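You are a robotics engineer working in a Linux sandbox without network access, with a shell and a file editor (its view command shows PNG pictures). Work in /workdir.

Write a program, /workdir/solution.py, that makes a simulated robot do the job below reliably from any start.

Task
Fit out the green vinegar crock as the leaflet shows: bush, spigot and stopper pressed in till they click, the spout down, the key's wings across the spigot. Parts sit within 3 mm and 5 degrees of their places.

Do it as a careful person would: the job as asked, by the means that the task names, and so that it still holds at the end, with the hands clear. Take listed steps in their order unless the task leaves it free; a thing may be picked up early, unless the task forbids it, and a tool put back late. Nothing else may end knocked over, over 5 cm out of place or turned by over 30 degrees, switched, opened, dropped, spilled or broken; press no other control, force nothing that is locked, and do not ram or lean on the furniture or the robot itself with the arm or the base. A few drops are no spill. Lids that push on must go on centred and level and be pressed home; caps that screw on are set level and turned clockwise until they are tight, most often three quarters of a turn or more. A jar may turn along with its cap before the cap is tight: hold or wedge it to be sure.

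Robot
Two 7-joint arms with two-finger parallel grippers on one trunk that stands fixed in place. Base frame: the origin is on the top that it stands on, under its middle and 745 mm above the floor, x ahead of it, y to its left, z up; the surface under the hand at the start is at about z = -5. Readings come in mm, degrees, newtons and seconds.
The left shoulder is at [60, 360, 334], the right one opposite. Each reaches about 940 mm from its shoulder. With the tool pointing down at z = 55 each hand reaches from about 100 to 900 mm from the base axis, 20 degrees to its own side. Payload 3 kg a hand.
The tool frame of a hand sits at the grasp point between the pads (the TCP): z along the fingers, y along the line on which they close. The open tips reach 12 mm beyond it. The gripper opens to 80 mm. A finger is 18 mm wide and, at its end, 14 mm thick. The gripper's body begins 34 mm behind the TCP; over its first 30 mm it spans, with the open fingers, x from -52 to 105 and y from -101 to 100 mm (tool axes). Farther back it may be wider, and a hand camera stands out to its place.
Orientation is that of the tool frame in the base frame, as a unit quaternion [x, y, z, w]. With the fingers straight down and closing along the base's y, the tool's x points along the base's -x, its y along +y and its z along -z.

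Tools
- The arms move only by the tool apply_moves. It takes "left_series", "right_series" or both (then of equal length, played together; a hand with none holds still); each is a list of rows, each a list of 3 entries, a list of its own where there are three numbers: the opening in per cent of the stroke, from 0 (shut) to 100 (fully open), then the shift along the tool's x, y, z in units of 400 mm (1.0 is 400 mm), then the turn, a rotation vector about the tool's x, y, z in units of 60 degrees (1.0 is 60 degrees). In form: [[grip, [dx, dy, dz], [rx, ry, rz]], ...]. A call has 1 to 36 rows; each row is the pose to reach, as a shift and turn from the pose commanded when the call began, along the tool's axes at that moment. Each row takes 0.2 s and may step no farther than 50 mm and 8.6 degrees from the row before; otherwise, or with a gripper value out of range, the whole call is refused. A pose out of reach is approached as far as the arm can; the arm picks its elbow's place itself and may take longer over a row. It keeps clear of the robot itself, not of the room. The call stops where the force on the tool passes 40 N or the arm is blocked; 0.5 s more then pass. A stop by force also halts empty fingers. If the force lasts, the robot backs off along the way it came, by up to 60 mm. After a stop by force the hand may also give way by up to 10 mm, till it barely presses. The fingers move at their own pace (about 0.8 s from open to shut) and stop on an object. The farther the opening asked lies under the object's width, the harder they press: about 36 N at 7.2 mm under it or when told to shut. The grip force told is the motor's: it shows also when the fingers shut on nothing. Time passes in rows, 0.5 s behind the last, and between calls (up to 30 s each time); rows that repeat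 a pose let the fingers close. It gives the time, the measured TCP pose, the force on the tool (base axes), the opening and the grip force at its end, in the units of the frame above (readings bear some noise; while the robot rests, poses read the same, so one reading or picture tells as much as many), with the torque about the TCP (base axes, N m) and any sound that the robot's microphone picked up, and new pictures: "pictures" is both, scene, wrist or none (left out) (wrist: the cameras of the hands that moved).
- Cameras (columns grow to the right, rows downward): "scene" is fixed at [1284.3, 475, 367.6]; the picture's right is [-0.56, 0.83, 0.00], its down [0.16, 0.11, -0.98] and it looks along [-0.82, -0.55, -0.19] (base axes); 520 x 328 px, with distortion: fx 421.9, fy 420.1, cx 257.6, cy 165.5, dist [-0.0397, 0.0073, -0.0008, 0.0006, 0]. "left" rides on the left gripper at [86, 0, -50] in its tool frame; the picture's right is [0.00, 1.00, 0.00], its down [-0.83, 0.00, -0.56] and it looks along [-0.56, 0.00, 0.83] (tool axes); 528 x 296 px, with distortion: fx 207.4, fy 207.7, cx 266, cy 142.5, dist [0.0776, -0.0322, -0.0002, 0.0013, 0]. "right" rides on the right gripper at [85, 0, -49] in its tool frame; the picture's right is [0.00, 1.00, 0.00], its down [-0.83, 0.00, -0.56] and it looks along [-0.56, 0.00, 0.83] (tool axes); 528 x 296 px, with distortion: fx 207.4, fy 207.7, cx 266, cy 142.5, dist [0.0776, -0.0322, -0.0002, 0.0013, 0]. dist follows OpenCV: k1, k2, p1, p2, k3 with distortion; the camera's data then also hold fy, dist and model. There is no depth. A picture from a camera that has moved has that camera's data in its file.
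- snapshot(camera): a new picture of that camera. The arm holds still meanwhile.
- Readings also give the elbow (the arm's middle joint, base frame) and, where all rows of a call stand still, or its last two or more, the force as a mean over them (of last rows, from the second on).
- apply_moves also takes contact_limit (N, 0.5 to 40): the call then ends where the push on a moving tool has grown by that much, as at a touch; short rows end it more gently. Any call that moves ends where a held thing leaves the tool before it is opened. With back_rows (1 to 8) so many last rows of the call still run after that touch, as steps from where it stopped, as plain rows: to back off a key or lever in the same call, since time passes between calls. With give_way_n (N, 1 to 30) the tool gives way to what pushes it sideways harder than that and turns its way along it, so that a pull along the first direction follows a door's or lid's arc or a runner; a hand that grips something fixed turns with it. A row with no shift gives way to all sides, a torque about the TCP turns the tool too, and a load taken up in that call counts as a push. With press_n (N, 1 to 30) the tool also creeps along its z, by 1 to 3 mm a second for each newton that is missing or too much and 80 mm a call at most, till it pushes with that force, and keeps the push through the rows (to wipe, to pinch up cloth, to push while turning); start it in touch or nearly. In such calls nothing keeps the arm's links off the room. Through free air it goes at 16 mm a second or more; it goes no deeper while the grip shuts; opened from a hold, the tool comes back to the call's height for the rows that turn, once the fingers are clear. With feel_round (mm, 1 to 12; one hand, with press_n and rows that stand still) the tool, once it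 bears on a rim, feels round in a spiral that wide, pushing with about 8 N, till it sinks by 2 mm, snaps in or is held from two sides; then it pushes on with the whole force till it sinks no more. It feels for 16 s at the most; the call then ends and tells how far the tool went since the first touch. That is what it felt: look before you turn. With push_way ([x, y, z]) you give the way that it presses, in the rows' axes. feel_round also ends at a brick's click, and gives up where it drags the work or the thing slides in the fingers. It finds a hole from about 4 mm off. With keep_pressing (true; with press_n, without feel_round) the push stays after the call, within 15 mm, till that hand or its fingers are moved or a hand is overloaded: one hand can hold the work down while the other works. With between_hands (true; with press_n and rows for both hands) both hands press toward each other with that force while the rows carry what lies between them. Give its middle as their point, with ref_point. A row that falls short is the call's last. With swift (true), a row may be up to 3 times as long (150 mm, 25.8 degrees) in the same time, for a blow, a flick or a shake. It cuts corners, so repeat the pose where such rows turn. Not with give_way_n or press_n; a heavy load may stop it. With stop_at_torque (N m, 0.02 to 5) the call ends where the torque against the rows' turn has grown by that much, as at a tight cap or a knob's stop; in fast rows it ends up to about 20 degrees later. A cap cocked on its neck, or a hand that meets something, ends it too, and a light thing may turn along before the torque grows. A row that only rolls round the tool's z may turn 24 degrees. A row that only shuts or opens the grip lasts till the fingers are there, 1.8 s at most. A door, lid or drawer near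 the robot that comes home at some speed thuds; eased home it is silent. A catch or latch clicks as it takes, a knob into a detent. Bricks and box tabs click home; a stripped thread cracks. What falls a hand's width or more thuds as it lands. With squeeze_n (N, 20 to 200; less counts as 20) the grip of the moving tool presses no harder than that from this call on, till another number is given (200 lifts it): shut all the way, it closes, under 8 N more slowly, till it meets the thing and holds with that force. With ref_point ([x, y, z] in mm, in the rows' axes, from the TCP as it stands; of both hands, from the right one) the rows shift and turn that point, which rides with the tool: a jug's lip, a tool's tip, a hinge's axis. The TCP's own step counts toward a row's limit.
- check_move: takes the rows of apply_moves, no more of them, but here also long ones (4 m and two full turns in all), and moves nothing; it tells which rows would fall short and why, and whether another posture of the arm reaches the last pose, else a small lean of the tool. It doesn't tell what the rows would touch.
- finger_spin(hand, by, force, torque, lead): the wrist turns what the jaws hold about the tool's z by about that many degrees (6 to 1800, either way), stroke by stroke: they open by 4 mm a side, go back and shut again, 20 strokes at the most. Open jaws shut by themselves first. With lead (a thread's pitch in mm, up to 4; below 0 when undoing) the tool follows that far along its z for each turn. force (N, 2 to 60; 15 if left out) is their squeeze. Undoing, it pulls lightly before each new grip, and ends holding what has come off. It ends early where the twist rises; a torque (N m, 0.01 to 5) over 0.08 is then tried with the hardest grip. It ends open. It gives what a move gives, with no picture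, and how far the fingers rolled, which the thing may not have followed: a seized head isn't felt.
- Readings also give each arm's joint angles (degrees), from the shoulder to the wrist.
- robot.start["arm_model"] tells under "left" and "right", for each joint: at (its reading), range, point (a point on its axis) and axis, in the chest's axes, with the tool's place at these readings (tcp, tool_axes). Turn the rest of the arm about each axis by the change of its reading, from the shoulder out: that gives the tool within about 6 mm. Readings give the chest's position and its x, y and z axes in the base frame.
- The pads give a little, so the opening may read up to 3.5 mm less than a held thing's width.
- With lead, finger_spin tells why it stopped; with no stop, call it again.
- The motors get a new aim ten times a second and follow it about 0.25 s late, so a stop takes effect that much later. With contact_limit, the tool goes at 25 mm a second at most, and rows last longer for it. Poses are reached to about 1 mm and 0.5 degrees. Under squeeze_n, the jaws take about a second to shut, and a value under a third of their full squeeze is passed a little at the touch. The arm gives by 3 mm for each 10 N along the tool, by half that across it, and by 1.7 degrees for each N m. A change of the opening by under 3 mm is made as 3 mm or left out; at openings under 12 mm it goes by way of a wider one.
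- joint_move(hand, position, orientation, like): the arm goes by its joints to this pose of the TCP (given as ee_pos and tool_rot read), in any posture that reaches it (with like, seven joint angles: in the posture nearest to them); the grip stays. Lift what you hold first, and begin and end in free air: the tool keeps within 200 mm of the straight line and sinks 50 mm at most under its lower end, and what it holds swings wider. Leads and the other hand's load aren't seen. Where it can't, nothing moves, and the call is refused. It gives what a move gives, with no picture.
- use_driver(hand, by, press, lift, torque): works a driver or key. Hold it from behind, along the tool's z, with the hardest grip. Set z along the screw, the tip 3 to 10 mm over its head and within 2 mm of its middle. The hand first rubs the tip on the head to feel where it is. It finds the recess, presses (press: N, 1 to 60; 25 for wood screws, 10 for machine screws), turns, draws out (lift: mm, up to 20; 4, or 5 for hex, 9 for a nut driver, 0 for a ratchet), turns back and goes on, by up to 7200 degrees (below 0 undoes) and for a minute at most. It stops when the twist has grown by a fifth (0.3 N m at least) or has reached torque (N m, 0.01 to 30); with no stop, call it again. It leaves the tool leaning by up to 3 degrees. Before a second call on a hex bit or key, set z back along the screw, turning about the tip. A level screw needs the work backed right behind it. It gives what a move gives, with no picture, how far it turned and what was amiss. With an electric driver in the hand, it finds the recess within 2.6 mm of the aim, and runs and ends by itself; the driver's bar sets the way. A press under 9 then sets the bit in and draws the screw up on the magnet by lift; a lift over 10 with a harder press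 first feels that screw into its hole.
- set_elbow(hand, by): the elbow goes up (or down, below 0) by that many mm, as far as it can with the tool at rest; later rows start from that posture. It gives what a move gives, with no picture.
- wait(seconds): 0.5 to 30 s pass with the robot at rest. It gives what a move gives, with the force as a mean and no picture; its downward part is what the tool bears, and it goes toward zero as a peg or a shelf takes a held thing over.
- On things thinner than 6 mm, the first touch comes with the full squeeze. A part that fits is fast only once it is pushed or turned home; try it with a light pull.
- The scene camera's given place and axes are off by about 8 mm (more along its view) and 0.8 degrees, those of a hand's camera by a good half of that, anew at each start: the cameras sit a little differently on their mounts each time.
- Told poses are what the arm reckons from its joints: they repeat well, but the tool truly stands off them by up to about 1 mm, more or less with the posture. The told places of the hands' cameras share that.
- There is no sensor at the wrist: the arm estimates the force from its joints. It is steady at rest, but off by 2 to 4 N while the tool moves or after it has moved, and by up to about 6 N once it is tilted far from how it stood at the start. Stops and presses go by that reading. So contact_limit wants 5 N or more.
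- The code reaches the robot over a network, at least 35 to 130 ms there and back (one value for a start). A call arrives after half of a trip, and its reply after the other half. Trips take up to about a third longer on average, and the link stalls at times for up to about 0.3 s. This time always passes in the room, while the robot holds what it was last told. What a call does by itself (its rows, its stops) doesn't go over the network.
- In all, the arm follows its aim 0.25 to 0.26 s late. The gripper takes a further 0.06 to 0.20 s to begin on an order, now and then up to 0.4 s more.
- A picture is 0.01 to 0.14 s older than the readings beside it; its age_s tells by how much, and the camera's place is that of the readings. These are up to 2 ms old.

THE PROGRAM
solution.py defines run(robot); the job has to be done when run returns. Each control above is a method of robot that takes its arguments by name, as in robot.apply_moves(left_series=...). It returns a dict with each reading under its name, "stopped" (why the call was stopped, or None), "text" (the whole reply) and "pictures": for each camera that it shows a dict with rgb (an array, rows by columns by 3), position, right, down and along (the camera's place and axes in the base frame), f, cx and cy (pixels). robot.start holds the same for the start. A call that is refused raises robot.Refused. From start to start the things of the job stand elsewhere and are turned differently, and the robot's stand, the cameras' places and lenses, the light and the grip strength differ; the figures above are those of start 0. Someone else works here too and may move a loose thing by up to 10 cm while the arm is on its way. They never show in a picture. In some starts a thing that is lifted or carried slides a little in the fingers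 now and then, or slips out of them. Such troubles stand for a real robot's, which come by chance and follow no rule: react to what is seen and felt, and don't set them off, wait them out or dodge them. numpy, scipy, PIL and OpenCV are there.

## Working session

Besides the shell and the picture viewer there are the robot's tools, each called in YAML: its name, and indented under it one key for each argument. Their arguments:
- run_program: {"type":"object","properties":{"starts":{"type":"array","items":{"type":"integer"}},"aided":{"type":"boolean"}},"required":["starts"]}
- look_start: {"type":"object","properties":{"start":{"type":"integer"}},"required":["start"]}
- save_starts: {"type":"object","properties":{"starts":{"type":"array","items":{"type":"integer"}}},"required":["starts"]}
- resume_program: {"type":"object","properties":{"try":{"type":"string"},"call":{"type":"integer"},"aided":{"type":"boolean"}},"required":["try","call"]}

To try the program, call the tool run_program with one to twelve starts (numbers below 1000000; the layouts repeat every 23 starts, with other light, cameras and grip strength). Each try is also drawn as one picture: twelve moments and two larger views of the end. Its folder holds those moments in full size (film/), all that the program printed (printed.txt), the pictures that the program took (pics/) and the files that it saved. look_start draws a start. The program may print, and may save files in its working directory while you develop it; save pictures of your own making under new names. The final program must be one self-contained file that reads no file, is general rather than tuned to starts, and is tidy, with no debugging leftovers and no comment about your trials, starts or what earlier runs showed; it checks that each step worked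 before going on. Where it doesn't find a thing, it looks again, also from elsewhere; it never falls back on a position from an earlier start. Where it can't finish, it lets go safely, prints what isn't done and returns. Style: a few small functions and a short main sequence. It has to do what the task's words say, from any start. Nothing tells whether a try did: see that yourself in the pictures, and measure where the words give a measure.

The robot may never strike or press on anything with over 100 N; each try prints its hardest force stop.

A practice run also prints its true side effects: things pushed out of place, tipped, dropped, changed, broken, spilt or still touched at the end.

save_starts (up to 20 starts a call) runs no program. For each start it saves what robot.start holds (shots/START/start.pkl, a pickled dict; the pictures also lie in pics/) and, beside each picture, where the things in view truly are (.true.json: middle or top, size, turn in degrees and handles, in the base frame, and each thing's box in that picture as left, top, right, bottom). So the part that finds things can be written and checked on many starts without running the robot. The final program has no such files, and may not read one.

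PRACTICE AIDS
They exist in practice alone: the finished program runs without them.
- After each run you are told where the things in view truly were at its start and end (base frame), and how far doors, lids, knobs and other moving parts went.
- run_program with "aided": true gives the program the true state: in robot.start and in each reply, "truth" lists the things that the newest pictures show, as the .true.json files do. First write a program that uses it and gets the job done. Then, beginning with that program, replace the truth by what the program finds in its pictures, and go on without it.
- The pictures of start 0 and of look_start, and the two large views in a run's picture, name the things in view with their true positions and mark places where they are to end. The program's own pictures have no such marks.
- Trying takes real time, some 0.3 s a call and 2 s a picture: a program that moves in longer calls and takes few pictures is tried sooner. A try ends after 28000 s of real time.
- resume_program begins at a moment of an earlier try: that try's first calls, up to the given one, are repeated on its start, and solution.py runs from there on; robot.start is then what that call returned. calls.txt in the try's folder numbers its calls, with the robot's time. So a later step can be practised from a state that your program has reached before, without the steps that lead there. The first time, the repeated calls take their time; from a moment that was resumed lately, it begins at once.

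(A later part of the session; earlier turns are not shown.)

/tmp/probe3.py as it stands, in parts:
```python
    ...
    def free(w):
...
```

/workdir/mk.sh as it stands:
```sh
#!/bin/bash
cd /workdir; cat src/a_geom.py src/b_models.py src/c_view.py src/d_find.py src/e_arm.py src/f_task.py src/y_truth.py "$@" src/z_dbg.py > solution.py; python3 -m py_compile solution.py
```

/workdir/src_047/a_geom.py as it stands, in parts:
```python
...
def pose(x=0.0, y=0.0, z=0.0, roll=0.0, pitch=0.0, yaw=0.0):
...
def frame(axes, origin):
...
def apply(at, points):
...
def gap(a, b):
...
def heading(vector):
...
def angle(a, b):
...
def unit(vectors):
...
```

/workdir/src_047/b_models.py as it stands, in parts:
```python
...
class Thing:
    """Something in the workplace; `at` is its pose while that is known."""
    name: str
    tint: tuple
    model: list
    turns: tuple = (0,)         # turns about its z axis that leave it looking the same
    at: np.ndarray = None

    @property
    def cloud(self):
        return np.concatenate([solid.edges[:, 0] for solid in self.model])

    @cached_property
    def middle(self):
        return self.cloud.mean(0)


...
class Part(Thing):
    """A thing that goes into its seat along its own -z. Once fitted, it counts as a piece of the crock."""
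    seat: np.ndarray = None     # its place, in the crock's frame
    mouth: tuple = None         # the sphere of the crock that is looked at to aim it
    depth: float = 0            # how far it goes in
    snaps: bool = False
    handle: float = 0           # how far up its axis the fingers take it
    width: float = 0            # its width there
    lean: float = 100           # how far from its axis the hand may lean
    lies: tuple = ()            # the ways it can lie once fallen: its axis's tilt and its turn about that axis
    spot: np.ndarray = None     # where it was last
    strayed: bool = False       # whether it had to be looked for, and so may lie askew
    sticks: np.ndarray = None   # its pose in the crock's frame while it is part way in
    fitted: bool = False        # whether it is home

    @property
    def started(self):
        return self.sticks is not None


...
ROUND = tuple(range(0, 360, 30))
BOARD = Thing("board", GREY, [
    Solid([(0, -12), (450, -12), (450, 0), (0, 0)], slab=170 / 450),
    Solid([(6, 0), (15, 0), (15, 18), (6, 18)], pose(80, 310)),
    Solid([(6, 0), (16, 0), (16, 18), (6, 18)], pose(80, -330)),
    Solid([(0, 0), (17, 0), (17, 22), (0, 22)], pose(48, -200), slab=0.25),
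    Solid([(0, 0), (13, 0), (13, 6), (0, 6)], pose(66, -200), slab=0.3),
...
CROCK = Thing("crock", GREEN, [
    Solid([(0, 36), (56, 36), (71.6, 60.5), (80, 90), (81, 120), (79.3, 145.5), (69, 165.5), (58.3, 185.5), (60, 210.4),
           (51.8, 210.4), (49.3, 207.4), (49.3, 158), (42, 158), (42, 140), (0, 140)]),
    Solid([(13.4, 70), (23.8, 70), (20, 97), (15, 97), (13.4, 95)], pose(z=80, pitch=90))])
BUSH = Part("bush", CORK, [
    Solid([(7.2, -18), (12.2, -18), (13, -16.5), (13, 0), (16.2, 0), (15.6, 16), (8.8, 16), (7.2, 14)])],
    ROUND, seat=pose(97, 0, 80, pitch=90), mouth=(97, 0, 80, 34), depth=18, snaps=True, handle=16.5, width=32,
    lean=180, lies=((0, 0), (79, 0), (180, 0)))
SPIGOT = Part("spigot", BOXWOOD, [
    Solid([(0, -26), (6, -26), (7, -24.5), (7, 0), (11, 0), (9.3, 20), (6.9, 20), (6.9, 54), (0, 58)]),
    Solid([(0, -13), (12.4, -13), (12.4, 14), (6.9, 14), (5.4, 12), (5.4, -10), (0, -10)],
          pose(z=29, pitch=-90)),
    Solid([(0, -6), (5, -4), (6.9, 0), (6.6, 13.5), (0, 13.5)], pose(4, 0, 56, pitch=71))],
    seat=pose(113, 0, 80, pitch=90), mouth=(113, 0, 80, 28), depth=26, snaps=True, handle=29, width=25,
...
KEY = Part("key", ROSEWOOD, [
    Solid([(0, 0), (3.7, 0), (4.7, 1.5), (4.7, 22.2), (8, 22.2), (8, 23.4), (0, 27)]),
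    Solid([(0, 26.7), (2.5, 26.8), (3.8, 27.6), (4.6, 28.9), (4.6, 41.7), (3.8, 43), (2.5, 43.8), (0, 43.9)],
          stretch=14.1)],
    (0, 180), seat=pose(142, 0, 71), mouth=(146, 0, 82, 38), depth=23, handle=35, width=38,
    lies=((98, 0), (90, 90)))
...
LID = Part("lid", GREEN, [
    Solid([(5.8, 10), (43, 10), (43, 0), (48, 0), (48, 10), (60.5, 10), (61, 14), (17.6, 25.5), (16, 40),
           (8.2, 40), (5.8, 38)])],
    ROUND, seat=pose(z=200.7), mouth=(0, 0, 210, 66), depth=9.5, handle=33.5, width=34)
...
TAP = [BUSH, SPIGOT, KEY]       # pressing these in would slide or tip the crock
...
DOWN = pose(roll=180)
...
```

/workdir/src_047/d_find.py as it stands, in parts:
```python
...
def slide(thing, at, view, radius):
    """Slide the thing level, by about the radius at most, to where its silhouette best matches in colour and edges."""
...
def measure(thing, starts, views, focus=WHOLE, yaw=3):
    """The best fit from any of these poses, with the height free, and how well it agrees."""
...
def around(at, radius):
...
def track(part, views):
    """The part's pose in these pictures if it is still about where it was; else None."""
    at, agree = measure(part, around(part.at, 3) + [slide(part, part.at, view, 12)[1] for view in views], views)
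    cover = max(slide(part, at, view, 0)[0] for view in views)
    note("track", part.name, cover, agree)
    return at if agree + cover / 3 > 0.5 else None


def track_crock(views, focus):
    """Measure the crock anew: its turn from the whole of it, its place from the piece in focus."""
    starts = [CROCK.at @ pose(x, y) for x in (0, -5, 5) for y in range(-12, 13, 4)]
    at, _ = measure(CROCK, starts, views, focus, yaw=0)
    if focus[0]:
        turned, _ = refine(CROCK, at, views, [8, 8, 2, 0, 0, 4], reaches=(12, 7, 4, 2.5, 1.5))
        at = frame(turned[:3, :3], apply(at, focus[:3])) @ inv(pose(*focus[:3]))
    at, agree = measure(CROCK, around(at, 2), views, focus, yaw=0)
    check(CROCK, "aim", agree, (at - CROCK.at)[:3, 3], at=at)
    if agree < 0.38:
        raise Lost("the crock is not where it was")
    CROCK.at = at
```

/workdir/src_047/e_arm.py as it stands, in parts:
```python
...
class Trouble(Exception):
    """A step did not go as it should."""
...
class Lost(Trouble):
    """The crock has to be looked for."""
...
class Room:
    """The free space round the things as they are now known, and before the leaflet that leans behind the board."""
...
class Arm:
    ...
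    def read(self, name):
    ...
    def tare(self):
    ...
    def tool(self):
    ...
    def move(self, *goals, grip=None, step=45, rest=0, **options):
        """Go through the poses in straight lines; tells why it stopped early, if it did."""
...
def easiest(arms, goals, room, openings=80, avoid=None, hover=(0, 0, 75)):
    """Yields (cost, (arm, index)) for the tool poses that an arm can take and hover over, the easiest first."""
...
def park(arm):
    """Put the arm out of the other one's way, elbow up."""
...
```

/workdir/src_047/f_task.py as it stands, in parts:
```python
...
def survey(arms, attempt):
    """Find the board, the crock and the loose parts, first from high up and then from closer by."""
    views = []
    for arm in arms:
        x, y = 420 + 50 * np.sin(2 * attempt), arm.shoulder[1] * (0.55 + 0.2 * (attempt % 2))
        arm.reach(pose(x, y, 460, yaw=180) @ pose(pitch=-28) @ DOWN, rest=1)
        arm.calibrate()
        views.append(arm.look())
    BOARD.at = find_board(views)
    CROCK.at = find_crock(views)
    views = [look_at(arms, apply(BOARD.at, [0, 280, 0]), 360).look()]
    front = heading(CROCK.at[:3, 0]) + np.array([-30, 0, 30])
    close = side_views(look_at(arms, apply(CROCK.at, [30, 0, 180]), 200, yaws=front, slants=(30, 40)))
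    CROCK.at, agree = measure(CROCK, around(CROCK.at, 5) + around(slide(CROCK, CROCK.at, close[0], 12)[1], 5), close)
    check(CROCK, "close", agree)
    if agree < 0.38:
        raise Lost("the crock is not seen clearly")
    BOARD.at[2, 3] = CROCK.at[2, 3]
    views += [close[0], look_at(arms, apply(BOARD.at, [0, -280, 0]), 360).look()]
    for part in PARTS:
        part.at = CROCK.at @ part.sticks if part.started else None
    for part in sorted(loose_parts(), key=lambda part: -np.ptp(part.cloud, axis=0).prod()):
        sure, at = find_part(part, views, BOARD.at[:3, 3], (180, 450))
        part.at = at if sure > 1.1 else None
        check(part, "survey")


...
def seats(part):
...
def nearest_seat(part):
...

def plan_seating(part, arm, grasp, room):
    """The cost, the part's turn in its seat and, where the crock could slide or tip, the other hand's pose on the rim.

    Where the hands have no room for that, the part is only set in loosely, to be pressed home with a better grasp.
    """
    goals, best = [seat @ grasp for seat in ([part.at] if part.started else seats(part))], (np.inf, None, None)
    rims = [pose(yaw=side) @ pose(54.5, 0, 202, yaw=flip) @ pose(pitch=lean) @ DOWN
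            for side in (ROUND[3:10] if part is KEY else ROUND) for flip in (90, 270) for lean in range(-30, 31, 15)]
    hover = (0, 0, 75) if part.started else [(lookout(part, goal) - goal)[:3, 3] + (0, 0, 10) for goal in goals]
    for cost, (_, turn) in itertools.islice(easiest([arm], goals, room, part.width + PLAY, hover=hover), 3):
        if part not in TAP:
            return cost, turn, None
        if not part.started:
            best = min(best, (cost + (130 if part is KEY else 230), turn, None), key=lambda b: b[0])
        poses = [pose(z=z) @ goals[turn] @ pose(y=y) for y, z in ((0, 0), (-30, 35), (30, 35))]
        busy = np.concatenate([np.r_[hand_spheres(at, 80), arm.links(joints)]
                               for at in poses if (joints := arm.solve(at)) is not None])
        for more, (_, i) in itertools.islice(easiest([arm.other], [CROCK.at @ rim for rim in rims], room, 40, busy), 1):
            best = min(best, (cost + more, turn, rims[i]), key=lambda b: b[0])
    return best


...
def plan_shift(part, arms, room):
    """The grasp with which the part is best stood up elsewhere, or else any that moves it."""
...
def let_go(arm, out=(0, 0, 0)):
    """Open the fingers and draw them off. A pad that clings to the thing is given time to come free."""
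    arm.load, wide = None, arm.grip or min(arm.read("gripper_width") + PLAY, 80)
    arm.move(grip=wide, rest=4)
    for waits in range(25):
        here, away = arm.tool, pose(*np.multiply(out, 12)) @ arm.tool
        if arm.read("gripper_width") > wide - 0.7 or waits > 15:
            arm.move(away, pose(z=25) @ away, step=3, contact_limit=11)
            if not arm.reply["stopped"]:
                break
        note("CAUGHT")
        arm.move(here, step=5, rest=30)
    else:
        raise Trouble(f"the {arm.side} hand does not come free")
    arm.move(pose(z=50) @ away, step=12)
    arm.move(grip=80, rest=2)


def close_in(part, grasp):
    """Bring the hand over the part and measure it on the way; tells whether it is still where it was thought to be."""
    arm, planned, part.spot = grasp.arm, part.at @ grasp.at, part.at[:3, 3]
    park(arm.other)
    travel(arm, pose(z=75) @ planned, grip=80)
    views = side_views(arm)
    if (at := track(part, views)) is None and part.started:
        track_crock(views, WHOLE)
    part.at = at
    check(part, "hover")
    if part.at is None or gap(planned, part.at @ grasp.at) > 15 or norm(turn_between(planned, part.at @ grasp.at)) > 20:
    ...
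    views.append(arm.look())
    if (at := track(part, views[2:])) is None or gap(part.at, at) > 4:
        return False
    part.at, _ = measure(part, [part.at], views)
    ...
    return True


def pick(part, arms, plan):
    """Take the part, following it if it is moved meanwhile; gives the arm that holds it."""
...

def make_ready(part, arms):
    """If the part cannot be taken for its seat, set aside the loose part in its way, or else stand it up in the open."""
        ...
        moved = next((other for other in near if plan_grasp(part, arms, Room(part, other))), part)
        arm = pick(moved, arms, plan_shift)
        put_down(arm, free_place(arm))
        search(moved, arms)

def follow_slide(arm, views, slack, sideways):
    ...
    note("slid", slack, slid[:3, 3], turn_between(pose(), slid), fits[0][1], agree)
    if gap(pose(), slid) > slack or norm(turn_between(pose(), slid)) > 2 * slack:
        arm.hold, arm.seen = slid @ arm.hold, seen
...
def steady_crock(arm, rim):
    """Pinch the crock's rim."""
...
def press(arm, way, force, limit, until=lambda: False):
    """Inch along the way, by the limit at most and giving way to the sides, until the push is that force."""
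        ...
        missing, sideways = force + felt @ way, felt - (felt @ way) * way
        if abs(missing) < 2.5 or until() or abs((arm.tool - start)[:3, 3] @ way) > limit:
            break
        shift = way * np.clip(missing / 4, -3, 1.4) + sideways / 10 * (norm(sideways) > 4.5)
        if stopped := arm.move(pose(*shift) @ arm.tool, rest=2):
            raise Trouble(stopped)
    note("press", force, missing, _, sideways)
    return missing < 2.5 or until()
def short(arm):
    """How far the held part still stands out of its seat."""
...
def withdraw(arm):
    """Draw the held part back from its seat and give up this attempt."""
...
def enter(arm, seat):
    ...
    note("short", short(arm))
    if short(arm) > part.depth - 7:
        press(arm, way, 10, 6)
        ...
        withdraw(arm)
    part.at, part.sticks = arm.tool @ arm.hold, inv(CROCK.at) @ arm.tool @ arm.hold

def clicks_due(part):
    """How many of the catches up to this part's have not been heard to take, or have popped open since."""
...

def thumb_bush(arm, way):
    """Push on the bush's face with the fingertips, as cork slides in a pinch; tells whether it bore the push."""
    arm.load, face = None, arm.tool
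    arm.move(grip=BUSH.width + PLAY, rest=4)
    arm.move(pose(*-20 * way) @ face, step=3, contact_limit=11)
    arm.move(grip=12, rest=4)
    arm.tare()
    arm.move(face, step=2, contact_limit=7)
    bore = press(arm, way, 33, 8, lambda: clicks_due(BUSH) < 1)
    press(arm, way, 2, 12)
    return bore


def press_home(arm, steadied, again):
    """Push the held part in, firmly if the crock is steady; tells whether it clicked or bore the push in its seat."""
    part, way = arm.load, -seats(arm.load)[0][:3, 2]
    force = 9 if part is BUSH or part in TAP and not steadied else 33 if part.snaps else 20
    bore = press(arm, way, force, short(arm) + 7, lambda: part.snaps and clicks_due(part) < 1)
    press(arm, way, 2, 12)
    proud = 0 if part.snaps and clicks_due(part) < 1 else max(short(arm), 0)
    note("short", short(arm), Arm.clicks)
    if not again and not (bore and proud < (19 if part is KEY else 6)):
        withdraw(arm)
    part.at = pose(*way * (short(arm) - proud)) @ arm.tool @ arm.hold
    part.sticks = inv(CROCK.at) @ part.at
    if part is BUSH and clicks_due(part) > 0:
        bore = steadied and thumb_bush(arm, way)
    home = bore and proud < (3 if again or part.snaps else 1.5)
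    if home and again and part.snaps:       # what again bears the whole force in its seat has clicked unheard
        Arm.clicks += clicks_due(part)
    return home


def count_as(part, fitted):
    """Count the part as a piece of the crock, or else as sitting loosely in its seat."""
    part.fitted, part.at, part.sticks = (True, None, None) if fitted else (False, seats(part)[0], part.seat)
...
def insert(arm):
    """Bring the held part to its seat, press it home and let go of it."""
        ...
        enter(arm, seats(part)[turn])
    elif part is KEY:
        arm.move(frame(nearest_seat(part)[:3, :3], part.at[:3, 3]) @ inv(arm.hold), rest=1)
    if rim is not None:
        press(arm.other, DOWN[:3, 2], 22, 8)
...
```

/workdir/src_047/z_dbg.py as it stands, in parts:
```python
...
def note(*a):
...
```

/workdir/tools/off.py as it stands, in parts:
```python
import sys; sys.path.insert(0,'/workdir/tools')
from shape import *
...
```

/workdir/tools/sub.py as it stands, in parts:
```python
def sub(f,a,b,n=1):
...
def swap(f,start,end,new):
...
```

```bash
cd /workdir && cat > /tmp/exp2.py <<'EOF'

def run(robot):
    arms = left, right = Arm(robot, "left"), Arm(robot, "right")
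    left.other, right.other = right, left
    arm = min(arms, key=lambda a: a.tool[2,3]); arm.grip = 0
    def tr(label):
        r = robot.snapshot(camera=arm.side)
        print(label, [(t['centre'], t.get('yaw'), t.get('tilt')) for t in r['truth'] if 'grate' in t['name']], arm.read('ee_pos'), arm.read('wrist_force'), arm.read('wrist_torque'), arm.read('gripper_width'))
    tr('start')
    arm.move(grip=28.8, rest=4); tr('open')
    for i in range(2):
        arm.move(grip=0, rest=4); tr('shut')
        arm.move(grip=28.8, rest=4); tr('open')
    arm.move(grip=19, rest=4); tr('19')
    here=arm.tool
    arm.move(here@pose(yaw=20), rest=2); tr('yaw')
    arm.move(grip=28.8, rest=4); tr('open')
    arm.move(grip=19, rest=4); tr('19')
    arm.move(arm.tool@pose(pitch=8), rest=2); tr('pitch')
    arm.move(grip=28.8, rest=4); tr('open')
    arm.move(grip=40, rest=4); tr('open40')
    for i in range(3):
        arm.move(rest=30); tr('wait')
EOF
./mk.sh /tmp/exp2.py; grep -n "^37[01] " runs/047_start62/calls.txt
```

```text
370:370 653.1 s apply_moves
371:371 655.3 s apply_moves
```

resume_program:
  try: "047_start62"
  call: 370
  aided: true

```text
start 62: the program ran to its end; ended at 696 s after 31 calls; force stops 1, the hardest at 40 N; side effects: none; picture: runs/049_start62/film.png
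truly, at the start (base frame, mm): spigot key middle [619.0, 411.0, 32.0], turned 129.0 degrees; round wooden grate middle [58.0, -114.0, 36.0], turned -129.0 degrees; stoneware lid middle [700.0, 323.0, 30.0], turned -109.0 degrees; filling cup middle [241.0, -210.0, 42.0], turned -118.0 degrees; cork bush middle [318.0, -136.0, 32.0], turned 52.0 degrees; boxwood spigot middle [578.0, 181.0, 39.0], turned 52.0 degrees; knobbed stopper middle [424.0, 280.0, 29.0], turned 12.0 degrees; leaflet middle [364.0, 516.0, 131.0], turned 52.0 degrees; stoneware crock middle [349.0, 93.0, 115.0], turned 52.0 degrees; crock parts board middle [396.0, 56.0, 21.0], turned 52.0 degrees
truly, at the end (base frame, mm): spigot key middle [454.0, 13.0, 104.0], turned 53.0 degrees; round wooden grate middle [342.0, 101.0, 194.0], turned -174.0 degrees; stoneware lid middle [701.0, 322.0, 30.0], turned -109.0 degrees; filling cup middle [241.0, -211.0, 42.0], turned -118.0 degrees; cork bush middle [418.0, 41.0, 90.0], turned 52.0 degrees; boxwood spigot middle [448.0, 18.0, 87.0], turned 52.0 degrees; knobbed stopper middle [424.0, 280.0, 29.0], turned 12.0 degrees; stoneware crock middle [349.0, 95.0, 115.0], turned 52.0 degrees; crock parts board middle [397.0, 56.0, 21.0], turned 52.0 degrees; leaflet middle [364.0, 516.0, 131.0], turned 52.0 degrees
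start [([340.0, 100.0, 194.0], -153.0, 0)] [341.2  98.5 212.7] [1.  2.9 5.2] [-0.25 -0.14  0.18] 15.8
open [([344.0, 102.0, 196.0], -153.0, 2)] [340.   97.9 214. ] [-3.4 -1.7  4.4] [-0.28 -0.07  0.09] 27.9
shut [([340.0, 100.0, 194.0], -153.0, 0)] [340.8  98.2 212.8] [ 0.1  1.3 -0.2] [-0.23 -0.01  0.08] 15.8
open [([344.0, 102.0, 196.0], -153.0, 2)] [339.9  98.1 214. ] [-3.6 -2.   3.5] [-0.18 -0.09  0.02] 28.2
shut [([340.0, 100.0, 194.0], -153.0, 0)] [341.   98.3 212.8] [-0.8  0.8 -0.4] [-0.19 -0.06 -0.01] 15.8
open [([344.0, 102.0, 196.0], -153.0, 2)] [340.4  97.8 214.1] [-3.4 -1.6  3.5] [-0.19 -0.02  0.08] 28.2
19 [([342.0, 101.0, 194.0], -153.0, 1)] [341.3  98.2 212.9] [-0.5  0.7  0.4] [-0.18  0.06  0.12] 19.2
yaw [([343.0, 101.0, 194.0], -173.0, 0)] [341.   99.  212.8] [-2.1  1.8  7. ] [-0.4  -0.09  0.22] 18.9
open [([344.0, 101.0, 197.0], -173.0, 3)] [339.5  98.9 214.9] [-7.2 -2.6  6.3] [-0.32 -0.21  0.12] 27.9
19 [([343.0, 101.0, 195.0], -173.0, 1)] [341.3  98.8 213.1] [-0.4 -0.2  1.1] [-0.4   0.06  0.14] 18.9
pitch [([342.0, 102.0, 197.0], -173.0, 4)] [341.2 100.7 215.6] [-1.3  1.8 11.1] [ 0.41 -0.21 -0.08] 18.9
open [([345.0, 102.0, 199.0], -174.0, 6)] [340.5 101.1 217.1] [-2.3 -0.6  4.7] [-0.09 -0.03 -0.07] 28.8
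open40 [([347.0, 103.0, 203.0], -174.0, 12)] [339.9 101.3 219.4] [-2.  -0.5  6.1] [-0.21  0.02 -0.05] 39.4
wait [([342.0, 101.0, 194.0], -174.0, 0)] [340.7 101.  217.1] [-0.7  0.   0.3] [-0.1  -0.13  0.12] 40.0
wait [([342.0, 101.0, 194.0], -174.0, 0)] [340.7 101.  217.1] [-0.2  0.3  0.3] [-0.13 -0.06  0.11] 40.0
wait [([342.0, 101.0, 194.0], -174.0, 0)] [340.7 101.  217.1] [-0.4  0.   0.3] [-0.09 -0.08  0.12] 40.0
```

```bash
cd /workdir && ./ps 047 spigot key cup stopper | cut -c1-200; ./ps 046 spigot key | cut -c1-200
```

```text
-- spigot
047_55 |r65 R [-0.7 0.1 0.6] y-1.2 t90 s-0.13 snap@22 s-1.77 =>y-0.4 t90
047_56 |r60 R [-1.5 0. 1.5] y-0.6 t86 s23.55 s3.85 |r65 T |r60 T T T T T T
047_57 |r70 R [-0.4 0.4 0.5] y0.6 t90 s0.69 snap@23 s-0.58 =>y0.7 t90
047_58 |r65 R [-0.6 -0.3 0.7] y0.6 t90 s-1.29 snap@19 s-2.76 =>y0.7 t90
047_59 |l75 [-1.1 0.2 -0.3] y-0.1 t90 s-0.81 s-0.98 =>y0.9 t92 |r55 R snap@18 s-0.53 =>y0.9 t90
047_60 |r80 [-0.7 -0.3 -0.6] y0.4 t90 s0.75 s0.63 =>y0.3 t92 |r60 R snap@18 s-0.83 =>y-0.7 t90
047_61 |l75 [-1.3 0.6 0.7] y-0.7 t90 s-0.08 s-0.15 =>y0.4 t92 |r45 R snap@18 s-0.76 =>y0.4 t90
047_62 |r65 R [0.6 0.2 1. ] y-0.6 t90 s-0.1 snap@16 s-1.7 =>y-0.6 t90
047_63 |r60 R [-0.6 -0.6 0.8] y-0.6 t90 s-1.54 snap@20 s-2.75 =>y-0.6 t90
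047_65 |r65 R [-0.1 0.7 0.7] y-0.8 t90 s-0.51 snap@18 s-1.86 =>y-0.6 t90
-- key
047_55 |l15 [1.3 0.7 0.3] y0.8 t0 s17.57 s14.16 |r35 R s0.21 =>y-1.2 t1
047_57 |l10 [ 0.6 -0.2 0.3] y0.5 t0 s19.42 s17.22 |r35 R s0.3 =>y-0.4 t1
047_58 |l15 T |l15 [-1.4 0.2 -2. ] y0.2 t0 s19.4 s12.09 |r35 R s1.26 =>y0.2 t2
047_59 |l15 [ 0.2 0.5 -0. ] y0.8 t0 s17 s16 |r35 R s0.21 =>y-0.5 t0
047_60 |r15 [ 0. -0.9 -0.5] y0 t1 s19.53 s12.53 |r35 R s0.45 =>y-0.2 t1
047_61 |l10 [-1. -0.2 -0.2] y-0.3 t0 s20.06 s11.46 |r35 R s7.31 |r30 R s1.9 =>y0.6 t1
047_62 |l15 [-0. 0.7 -0.7] y-0.1 t0 s19.52 s18.33 |r35 R s0.38 =>y-0.8 t1
047_63 |r10 [-0.8 -0.6 -1. ] y-0.4 t0 s18.72 s17.81 |r30 R s-0.79 =>y-0.2 t2
047_65 |l0 R |l10 [ 0.2 0.1 -0.2] y0.3 t1 s0.56 s0.16 =>y0 t1
-- cup
047_55 |r45 [-0.5 -0.3 0.6] t1 s-0.03 s-0.23 =>cup err [-0. -0.5 0.8] t0
047_57 |l0 [ 0.6 -1.2 0.6] t0 s0.38 s0.18 =>cup err [ 1.5 -0.9 -0.1] t0
047_58 |r10 [-0.5 -0.1 0.9] t1 s-0.28 s-0.28 =>cup err [-0.6 -0.9 0.5] t0
047_59 |l0 [ 0.1 -0.1 0. ] t0 s0.34 s0.34 =>cup err [-0.3 -0.2 -0.6] t0
047_60 |r0 [ 0.8 -0. -0.4] t0 s-1.27 s-1.47 =>cup err [ 0.2 -0.3 0.9] t0
047_61 |r5 [0.1 0.8 0.1] t1 s-0.58 s-0.58 =>cup err [0.7 0.9 0.6] t0
047_63 |r5 [ 0.8 -0. 0.3] t1 s0.37 s0.27 =>cup err [ 0.6 -0.1 0.4] t0
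047_65 |l15 T |l154.74 R |l60 T |l55 [ 0. 0.3 -0.2] t1 s-1.15 s-1.37 =>cup err [ 0.3 -0.2 0.5] t0
-- stopper
047_55 |l5 [0.6 0.2 1.4] t0 s2.21 snap@8 s1.01 =>stopper err [0.1 1.2 0.2] t0
047_57 |l10 [ 0.6 -0. 1.6] t0 s2.01 snap@16 s0.61 =>stopper err [0. 0.1 0.6] t0
047_58 |r25 [ 0.5 -0. 0.4] t0 s1.75 snap@23 s0.35 =>stopper err [-0.9 -0.8 0.1] t0
047_59 |l5 [-0.9 0.3 0.2] t0 s1.51 snap@19 s0.51 =>stopper err [-0.7 0.1 0.3] t0
047_60 |r10 |l0 [0.5 0.5 1.1] t0 s2.51 snap@17 s1.11 =>stopper err [ 0.8 -0.4 -1.4] t0
047_61 |l10 [-0.1 -0.1 0.2] t0 s1.77 snap@16 s0.47 =>stopper err [-0.1 -0.3 0.1] t0
047_63 |r20 [-0. -1.5 0.2] t0 s1.69 snap@17 s0.49 =>stopper err [ 0.1 -0.6 -0.7] t0
047_65 |l25 [-0.6 -0.4 0.8] t0 s1.37 snap@11 s0.17 =>stopper err [-0.4 -0.3 0.8] t0
-- spigot
046_30 |l75 [-0.3 -0.2 -0.4] y0.1 t90 s-0.03 s-0.33 =>y1 t92 |r45 R snap@21 s-1.85 =>y-0 t90
046_42 |r65 R [ 0.1 -0.1 -0. ] y-0.4 t90 s0.69 snap@19 s-0.78 =>y-0.2 t90
046_48 |l80 [-0.7 0.2 0.9] y0 t90 s9.55 s0.28 =>y0.1 t92 |r45 R snap@19 s-1.41 =>y0.1 t90
046_49 |l75 [-1.1 0.2 0.1] y-0.6 t90 s1.19 s1.27 =>y-0.6 t92 |r50 R snap@18 s-0.15 =>y-0.6 t90
046_50 |r65 R [0.4 0.5 0.4] y-0.7 t90 s0.98 snap@23 s-0.96 =>y0.3 t90
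046_51 |r65 R [-2.7 3.6 -0.2] y0.8 t90 s-0.68 snap@20 s-5.42 =>y0.3 t90
046_52 |r65 R [ 1.1 -2.3 1.4] y0.6 t90 s23.84 snap@18 s0.72 =>y-1.2 t90
046_53 |r75 R [ 0.9 -0.4 -0.3] y0.3 t90 s0.24 snap@20 s-1.1 =>y-0.8 t90
-- key
046_30 |l15 [ 0.3 -0.6 -0.8] y0.2 t0 s18.35 s15.45 |r30 R s1.19 =>y-1.1 t1
046_42 |r30 R [ 0.6 -0.8 -1.2] y0.3 t1 s18.13 s0.43 =>y0.7 t1
046_48 |l10 [-1. -0.1 -0.3] y0.1 t0 s1.6 s-0.21 =>y-0.4 t0
046_49 |l15 [ 1.7 -0.7 -0.4] y0.2 t2 s17.24 s16.85 |r35 R s0.27 =>y-0 t1
046_50 |l35 [-0.4 0. -0.3] y0.3 t0 s12.35 s2.25 |r30 R s1.91 =>y-0.6 t1
046_51 |l15 [ 0.9 -0.8 -1.3] y-0.3 t0 s16.31 s15.11 |r35 R s1.1 =>y-0.3 t1
046_52 |l15 [ 2. -2. 0.7] y0 t2 s21.17 s18.38 |r35 R s1.11 =>y-0.8 t2
046_53 |l15 [-0.2 -0.1 -0.8] y-0.1 t0 s10.68 s9.68 |r30 R s0.11 =>y-0.1 t1
```

```bash
cd /workdir && cat tools/sub.py && cat > /tmp/ed1.py <<'EOF'
import sys; sys.path.insert(0,'/workdir/tools')
from sub import *
F='/workdir/src/f_task.py'; D='/workdir/src/d_find.py'; B='/workdir/src/b_models.py'
sub(F,'''    arm.move(grip=wide, rest=4)
    for waits in range(25):
        here, away = arm.tool, pose(*np.multiply(out, 12)) @ arm.tool
        if arm.read("gripper_width") > wide - 0.7 or waits > 15:''','''    arm.move(grip=wide, rest=4)
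    for waits in range(25):
        here, away = arm.tool, pose(*np.multiply(out, 12)) @ arm.tool
        if arm.read("gripper_width") > arm.grip - 0.55 or waits > 15:''')
sub(F,'''        arm.move(here, step=5, rest=30)''','''        arm.move(here, grip=min(wide + 11, 80), step=5, rest=60)''')
sub(F,'''A pad that clings to the thing is given time to come free.''','''A pad that clings to the thing is given a pull and time to come free.''')
sub(F,'''    if (at := track(part, views[2:])) is None or gap(part.at, at) > 4:
''','''    if not part.started and ((at := track(part, views[2:])) is None or gap(part.at, at) > 4):
''')
sub(F,'''> 2 * slack:''','''> 2.5 * slack:''')
sub(F,'''        if abs(missing) < 2.5 or until() or abs((arm.tool - start)[:3, 3] @ way) > limit:
            break
        shift = way * np.clip(missing / 4, -3, 1.4) + sideways / 10 * (norm(sideways) > 4.5)
        if stopped := arm.move(pose(*shift) @ arm.tool, rest=2):
            raise Trouble(stopped)
''','''        if abs(missing) < 2.5 or until() or abs((arm.tool - start)[:3, 3] @ way) > limit:
            break
        shift = way * np.clip(missing / 4, -3, 1.4) + sideways / 10 * (norm(sideways) > 4.5)
        if arm.move(pose(*shift) @ arm.tool, rest=2):
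            break
''')
swap(F,'''    if short(arm) > part.depth - 7:''','''    part.at, part.sticks = arm.tool @ arm.hold''','''    bears = press(arm, way, 9, short(arm) + 7)
    if short(arm) > part.depth - 5:
        arm.move(rest=8, press_n=8, feel_round=4, push_way=(way @ goal[:3, :3]).tolist())
        bears = press(arm, way, 9, short(arm) + 7)
    note("short", short(arm))
    if not bears or short(arm) > (19 if part is KEY else 5):     # only the key is tight all the way in
        withdraw(arm)
''')
swap(F,'''def thumb_bush(arm, way):''','''def count_as(''','''def thumb_bush(arm, way):
    """Push on the bush's face with the fingertips before it sags out; tells whether it bore the push."""
    arm.load, face = None, arm.tool
    arm.move(grip=BUSH.width + 8, rest=1)
    arm.move(pose(*-22 * way) @ face)
    arm.move(grip=12, rest=1)
    arm.tare()
    arm.move(face, step=2, contact_limit=7)
    bore = press(arm, way, 33, 8, lambda: clicks_due(BUSH) < 1)
    press(arm, way, 2, 12)
    return bore


def press_home(arm, steadied, again):
    """Push the held part in, firmly if the crock is steady; tells whether it clicked or bore the push in its seat."""
    part, way = arm.load, -seats(arm.load)[0][:3, 2]
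    force = 9 if part in TAP and not steadied else 33 if part.snaps else 20
    limit = 2.5 if part is BUSH else short(arm) + 7     # cork may slide in the pinch
    bore = press(arm, way, force, limit, lambda: part.snaps and clicks_due(part) < 1)
    press(arm, way, 2, 12)
    proud = 0 if part.snaps and clicks_due(part) < 1 else max(short(arm), 0)
    note("short", short(arm), Arm.clicks)
    part.at = pose(*way * (short(arm) - proud)) @ arm.tool @ arm.hold
    part.sticks = inv(CROCK.at) @ part.at
    if part is BUSH and clicks_due(part) > 0:
        bore = steadied and thumb_bush(arm, way)
    elif not bore and not again:
        withdraw(arm)
    home = bore and proud < (3 if part.snaps else 2.3 if again else 1.5)
    if home and again and part.snaps:       # what again bears the whole force in its seat has clicked unheard
        Arm.clicks += clicks_due(part)
    return home


''')
sub(F,'''def make_ready(part, arms):''','''def draw_crock_off(part, arms):
    """Draw the crock a little away from a part that lies too close to it. Raised at the front, it slides without tipping."""
    away = unit((CROCK.spot - apply(part.at, part.middle)) * (1, 1, 0))
    shift = pose(*(CROCK.spot + 29 * away - CROCK.at[:3, 3])[:2])
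    rims = rim_pinches([heading(away @ CROCK.at[:3, :3])])
    _, (arm, i) = next(easiest(arms, [CROCK.at @ rim for rim in rims], Room(), 40), (0, (None, 0)))
    if arm is None or LID.fitted or gap(pose(), shift) < 10 or gap(part.at, CROCK.at) > 190:
        raise Trouble(f"no hand can take the {part.name} as it lies")
    park(arm.other)
    steady_crock(arm, rims[i])
    lifted = pose(z=6) @ arm.tool
    arm.move(lifted, shift @ lifted, shift @ arm.tool, step=1.5, rest=2)
    let_go(arm)
    raise Lost("the crock had to be moved")


def make_ready(part, arms):''')
sub(F,'''        arm = pick(moved, arms, plan_shift)
''','''        if not plan_shift(moved, arms, Room(moved)):
            draw_crock_off(moved, arms)
        arm = pick(moved, arms, plan_shift)
''')
sub(F,'''def plan_seating(part, arm, grasp, room):''','''def rim_pinches(sides):
    """Poses of a hand on the crock's rim at these bearings, in the crock's frame."""
    return [pose(yaw=side) @ pose(54.5, 0, 202, yaw=flip) @ pose(pitch=lean) @ DOWN
            for side in sides for flip in (90, 270) for lean in range(-30, 31, 15)]


def plan_seating(part, arm, grasp, room):''')
swap(F,'''    rims = [pose(yaw=side)''','''    hover = (0, 0, 75) if part.started''','''    rims = rim_pinches(ROUND[3:10] if part is KEY else ROUND)
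''')
sub(F,'''    BOARD.at[2, 3] = CROCK.at[2, 3]
''','''    BOARD.at[2, 3], CROCK.spot = CROCK.at[2, 3], CROCK.at[:3, 3] if CROCK.spot is None else CROCK.spot
''')
sub(B,'''    spot: np.ndarray = None     # where it was last
''','')
sub(B,'''    at: np.ndarray = None
''','''    at: np.ndarray = None
    spot: np.ndarray = None     # where a part was last, and where the crock was first
''')
sub(D,'''    at, agree = measure(part, around(part.at, 3) + [slide(part, part.at, view, 12)[1] for view in views], views)
''','''    starts = around(part.at, 3) + [slide(part, part.at, view, 12)[1] for view in views]
    if part.started and part in (BUSH, SPIGOT):     # these sag and creep out until they have clicked
        starts += [CROCK.at @ part.seat @ pose(pitch=sag) @ pose(z=out) for sag in (2, 7, 13) for out in range(1, 20, 4)]
    at, agree = measure(part, starts, views)
''')
sub(D,'''    if agree < 0.38:''','''    if agree < (0.33 if gap(at, CROCK.at) < 4 else 0.38):''')
EOF
python3 /tmp/ed1.py && ./mk.sh && git diff --no-index --stat src_047 src | tail -5
```

```text
def sub(f,a,b,n=1):
    f='/workdir/src/'+f+'.py' if '/' not in f else f
    s=open(f).read(); assert a in s,(f,a); open(f,'w').write(s.replace(a,b,n))
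def swap(f,start,end,new):
    f='/workdir/src/'+f+'.py' if '/' not in f else f
    s=open(f).read(); a=s.index(start); b=s.index(end,a+1) if end else len(s); open(f,'w').write(s[:a]+new+s[b:])bash: git: command not found
```

```bash
cd /workdir && cat > /tmp/ed2.py <<'EOF'
import sys; sys.path.insert(0,'/workdir/tools')
from sub import *
F='/workdir/src/f_task.py'
sub(F,'''    elif part is KEY:
        arm.move(frame(nearest_seat(part)[:3, :3], part.at[:3, 3]) @ inv(arm.hold), rest=1)
''','''    elif part is KEY or angle(part.at[:3, 2], seats(part)[0][:3, 2]) > 4:
        straight = frame(nearest_seat(part)[:3, :3], apply(part.at, [0, 0, -short(arm)])) @ pose(z=short(arm))
        arm.move(straight @ inv(arm.hold), rest=1)
''')
EOF
python3 /tmp/ed2.py && ./mk.sh && tail -2 runs/047_start54/calls.txt runs/047_start64/calls.txt 2>/dev/null || (tail -n2 runs/047_start54/calls.txt; tail -n2 runs/047_start64/calls.txt)
```

```text
145 288.7 s apply_moves
146 289.9 s joint_move
145 281.6 s apply_moves
146 283.0 s joint_move
```

resume_program:
  try: "047_start54"
  call: 146
  aided: true

```text
start 54: the program ran to its end; ended at 1421 s after 596 calls; force stops 0; side effects: none; picture: runs/050_start54/film.png
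truly, at the start (base frame, mm): spigot key middle [658.0, 201.0, 26.0], turned -10.0 degrees; round wooden grate middle [135.0, -122.0, 30.0], turned -179.0 degrees; stoneware lid middle [605.0, 376.0, 24.0], turned -49.0 degrees; filling cup middle [223.0, -256.0, 36.0], turned 56.0 degrees; cork bush middle [330.0, -170.0, 27.0], turned 47.0 degrees; boxwood spigot middle [616.0, 124.0, 33.0], turned 47.0 degrees; knobbed stopper middle [425.0, 235.0, 23.0], turned 19.0 degrees; leaflet middle [428.0, 476.0, 125.0], turned 46.0 degrees; stoneware crock middle [381.0, 57.0, 109.0], turned 47.0 degrees; crock parts board middle [425.0, 15.0, 15.0], turned 47.0 degrees
truly, at the end (base frame, mm): spigot key middle [465.0, -4.0, 98.0], turned -132.0 degrees; stoneware lid middle [356.0, 91.0, 225.0], turned -1.0 degrees; filling cup middle [356.0, 90.0, 247.0], turned -16.0 degrees; cork bush middle [430.0, 26.0, 84.0], turned -131.0 degrees; boxwood spigot middle [458.0, 2.0, 81.0], turned 49.0 degrees; knobbed stopper middle [356.0, 90.0, 284.0], turned 6.0 degrees; leaflet middle [428.0, 476.0, 125.0], turned 46.0 degrees
bush: the crock had to be moved
```

```bash
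cd /workdir && ./seg 050_start54 "search bush" "TROUBLE" 150; ./lf 050_start54 130 | awk '/TROUBLE/{f=1} f{print} /===== key/{exit}' | grep -vE "check_move|cost inf"
```

```text
# search bush err [ 0.4 -0.6 -1.1] yaw -78.7 tilt 180
# cost inf
59 left {} t=432.2 p=[344.9, 110.9, 250.4] F=[-1.1, 0.1, 0.0] w=40.0/0.1 
# rim crock err [-2.4 1.2 -0.1] yaw -0.2 tilt 90 0.69 [-1.58 0.74 -0.24]
61 left {'contact_limit': 8} t=436.2 p=[344.6, 112.1, 205.8] F=[-0.3, 2.0, -1.0] w=40.0/0.0 
62 left {'squeeze_n': 60} t=438.2 p=[344.4, 112.3, 205.9] F=[-1.3, 4.4, -1.3] w=11.1/33.4 
# MOVED crock [379.0, 58.0, 109.0] -> [364.0, 84.0, 110.0] yaw 46.0->47.0 tilt 90
63 left {} t=445.2 p=[329.2, 137.1, 206.8] F=[-5.6, 3.9, 0.4] w=10.9/33.9 
64 left {} t=447.2 p=[329.2, 137.2, 206.9] F=[-0.5, 2.5, 0.6] w=24.0/0.1 
65 left {'contact_limit': 11} t=449.8 p=[329.7, 137.0, 231.3] F=[-1.3, 1.2, -1.5] w=24.0/0.1 
66 left {} t=450.9 p=[328.7, 136.8, 256.4] F=[-0.6, 1.9, -0.5] w=24.0/0.0 
67 left {} t=452.5 p=[328.7, 136.8, 256.2] F=[-0.5, 1.9, -0.6] w=79.9/0.2 
# TROUBLE the crock had to be moved
# TROUBLE the crock had to be moved
# stereo 0.51 0.51
# stereo 0.83 1.7
# search bush err [ 0.7 -1.2 -0.3] yaw 74.9 tilt 180
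# plan bush right 156.0 plan_shift 32 True
# near bush err [-0.6 -0.3 -0.3] yaw -51.3 tilt 180
# slid 3.5 [-0.86 -0.13 0.94] [-0.04 2.39 0. ] 0.78 0.78
# stereo 0.7 1.6
# search bush err [ 0.3 -0.9 1.5] yaw -10.0 tilt 80
# plan bush right 81.25 plan_shift 37.34 False
# near bush err [-0.2 -1.1 0.6] yaw -9.7 tilt 80
# slid 3.5 [1.22 0.17 0.84] [0.02 9.03 0.2 ] 0.26 0.4
# cost 296.74
# stereo 0.7 1.59
# search bush err [-0.2 -0.6 1.3] yaw 0.2 tilt 90
# cost 352.77
# cost 352.77
# plan bush right 60.0 plan_grasp 32 True
# near bush err [-0.7 0.3 0.1] yaw -0.4 tilt 90
# slid 3.5 [ 0.99 -0.04 0.15] [-0.16 0.01 -0.28] 0.56 0.56
# slid 1.8 [-0.06 -0.05 0.07] [ 0.13 -0.34 0.23] 0.72 0.72
# aim crock err [ 0.6 -0.3 0.1] yaw -0.4 tilt 90 0.64 [ 1.61 -1.82 0.05]
# before bush err [ 0.5 0.4 -0.2] yaw 1.0 tilt 90
# short 0.61
# press 9 0.62 4 [ 0.81 0.85 -0.9 ]
# short 0.33
231 right {} t=830.6 p=[442.1, 12.2, 86.5] F=[12.2, -11.7, -1.0] w=30.4/33.9 heard: snap
# press 33 18.07 3 [ 0.15 0.15 -1.3 ]
# short -1.09 1
# seated [-0.03 0.08 -0.72] [-0.29 0.64 0.32] 0.75
# nominal bush err [ 0.5 -0.6 0.1] yaw -0.4 tilt 90
# ===== spigot
# cost 280.19
# cost 280.19
# plan spigot right 60.0 plan_grasp 25 True
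# near spigot err [-0.1 0.1 -0.3] yaw -0.3 tilt 90
# slid 3.5 [0.76 0.06 0.17] [-0.05 -0.16 -0.13] 0.54 0.54
# slid 1.8 [ 1.27 -0.04 1.64] [ 0.03 -0.91 0.13] 0.34 0.65
# aim crock err [0.3 0.4 0.2] yaw -0.3 tilt 90 0.67 [-0.3 0.69 0.13]
# before spigot err [-0.7 0.5 0.1] yaw -0.2 tilt 89
# short 7.19
# press 9 1.86 9 [ 1.6 1.7 -0.4]
# short -0.51
307 right {} t=955.1 p=[461.5, -7.2, 89.1] F=[14.4, -10.6, 0.5] w=25.0/34.4 heard: snap
# press 33 16.85 4 [0.54 0.57 0.5 ]
# short -1.58 2
# seated [-0.04 0.1 -0.39] [-0.33 0.08 -0.15] 0.7
# nominal spigot err [ 0.6 -0.5 -0.2] yaw -0.3 tilt 90
# ===== key
```

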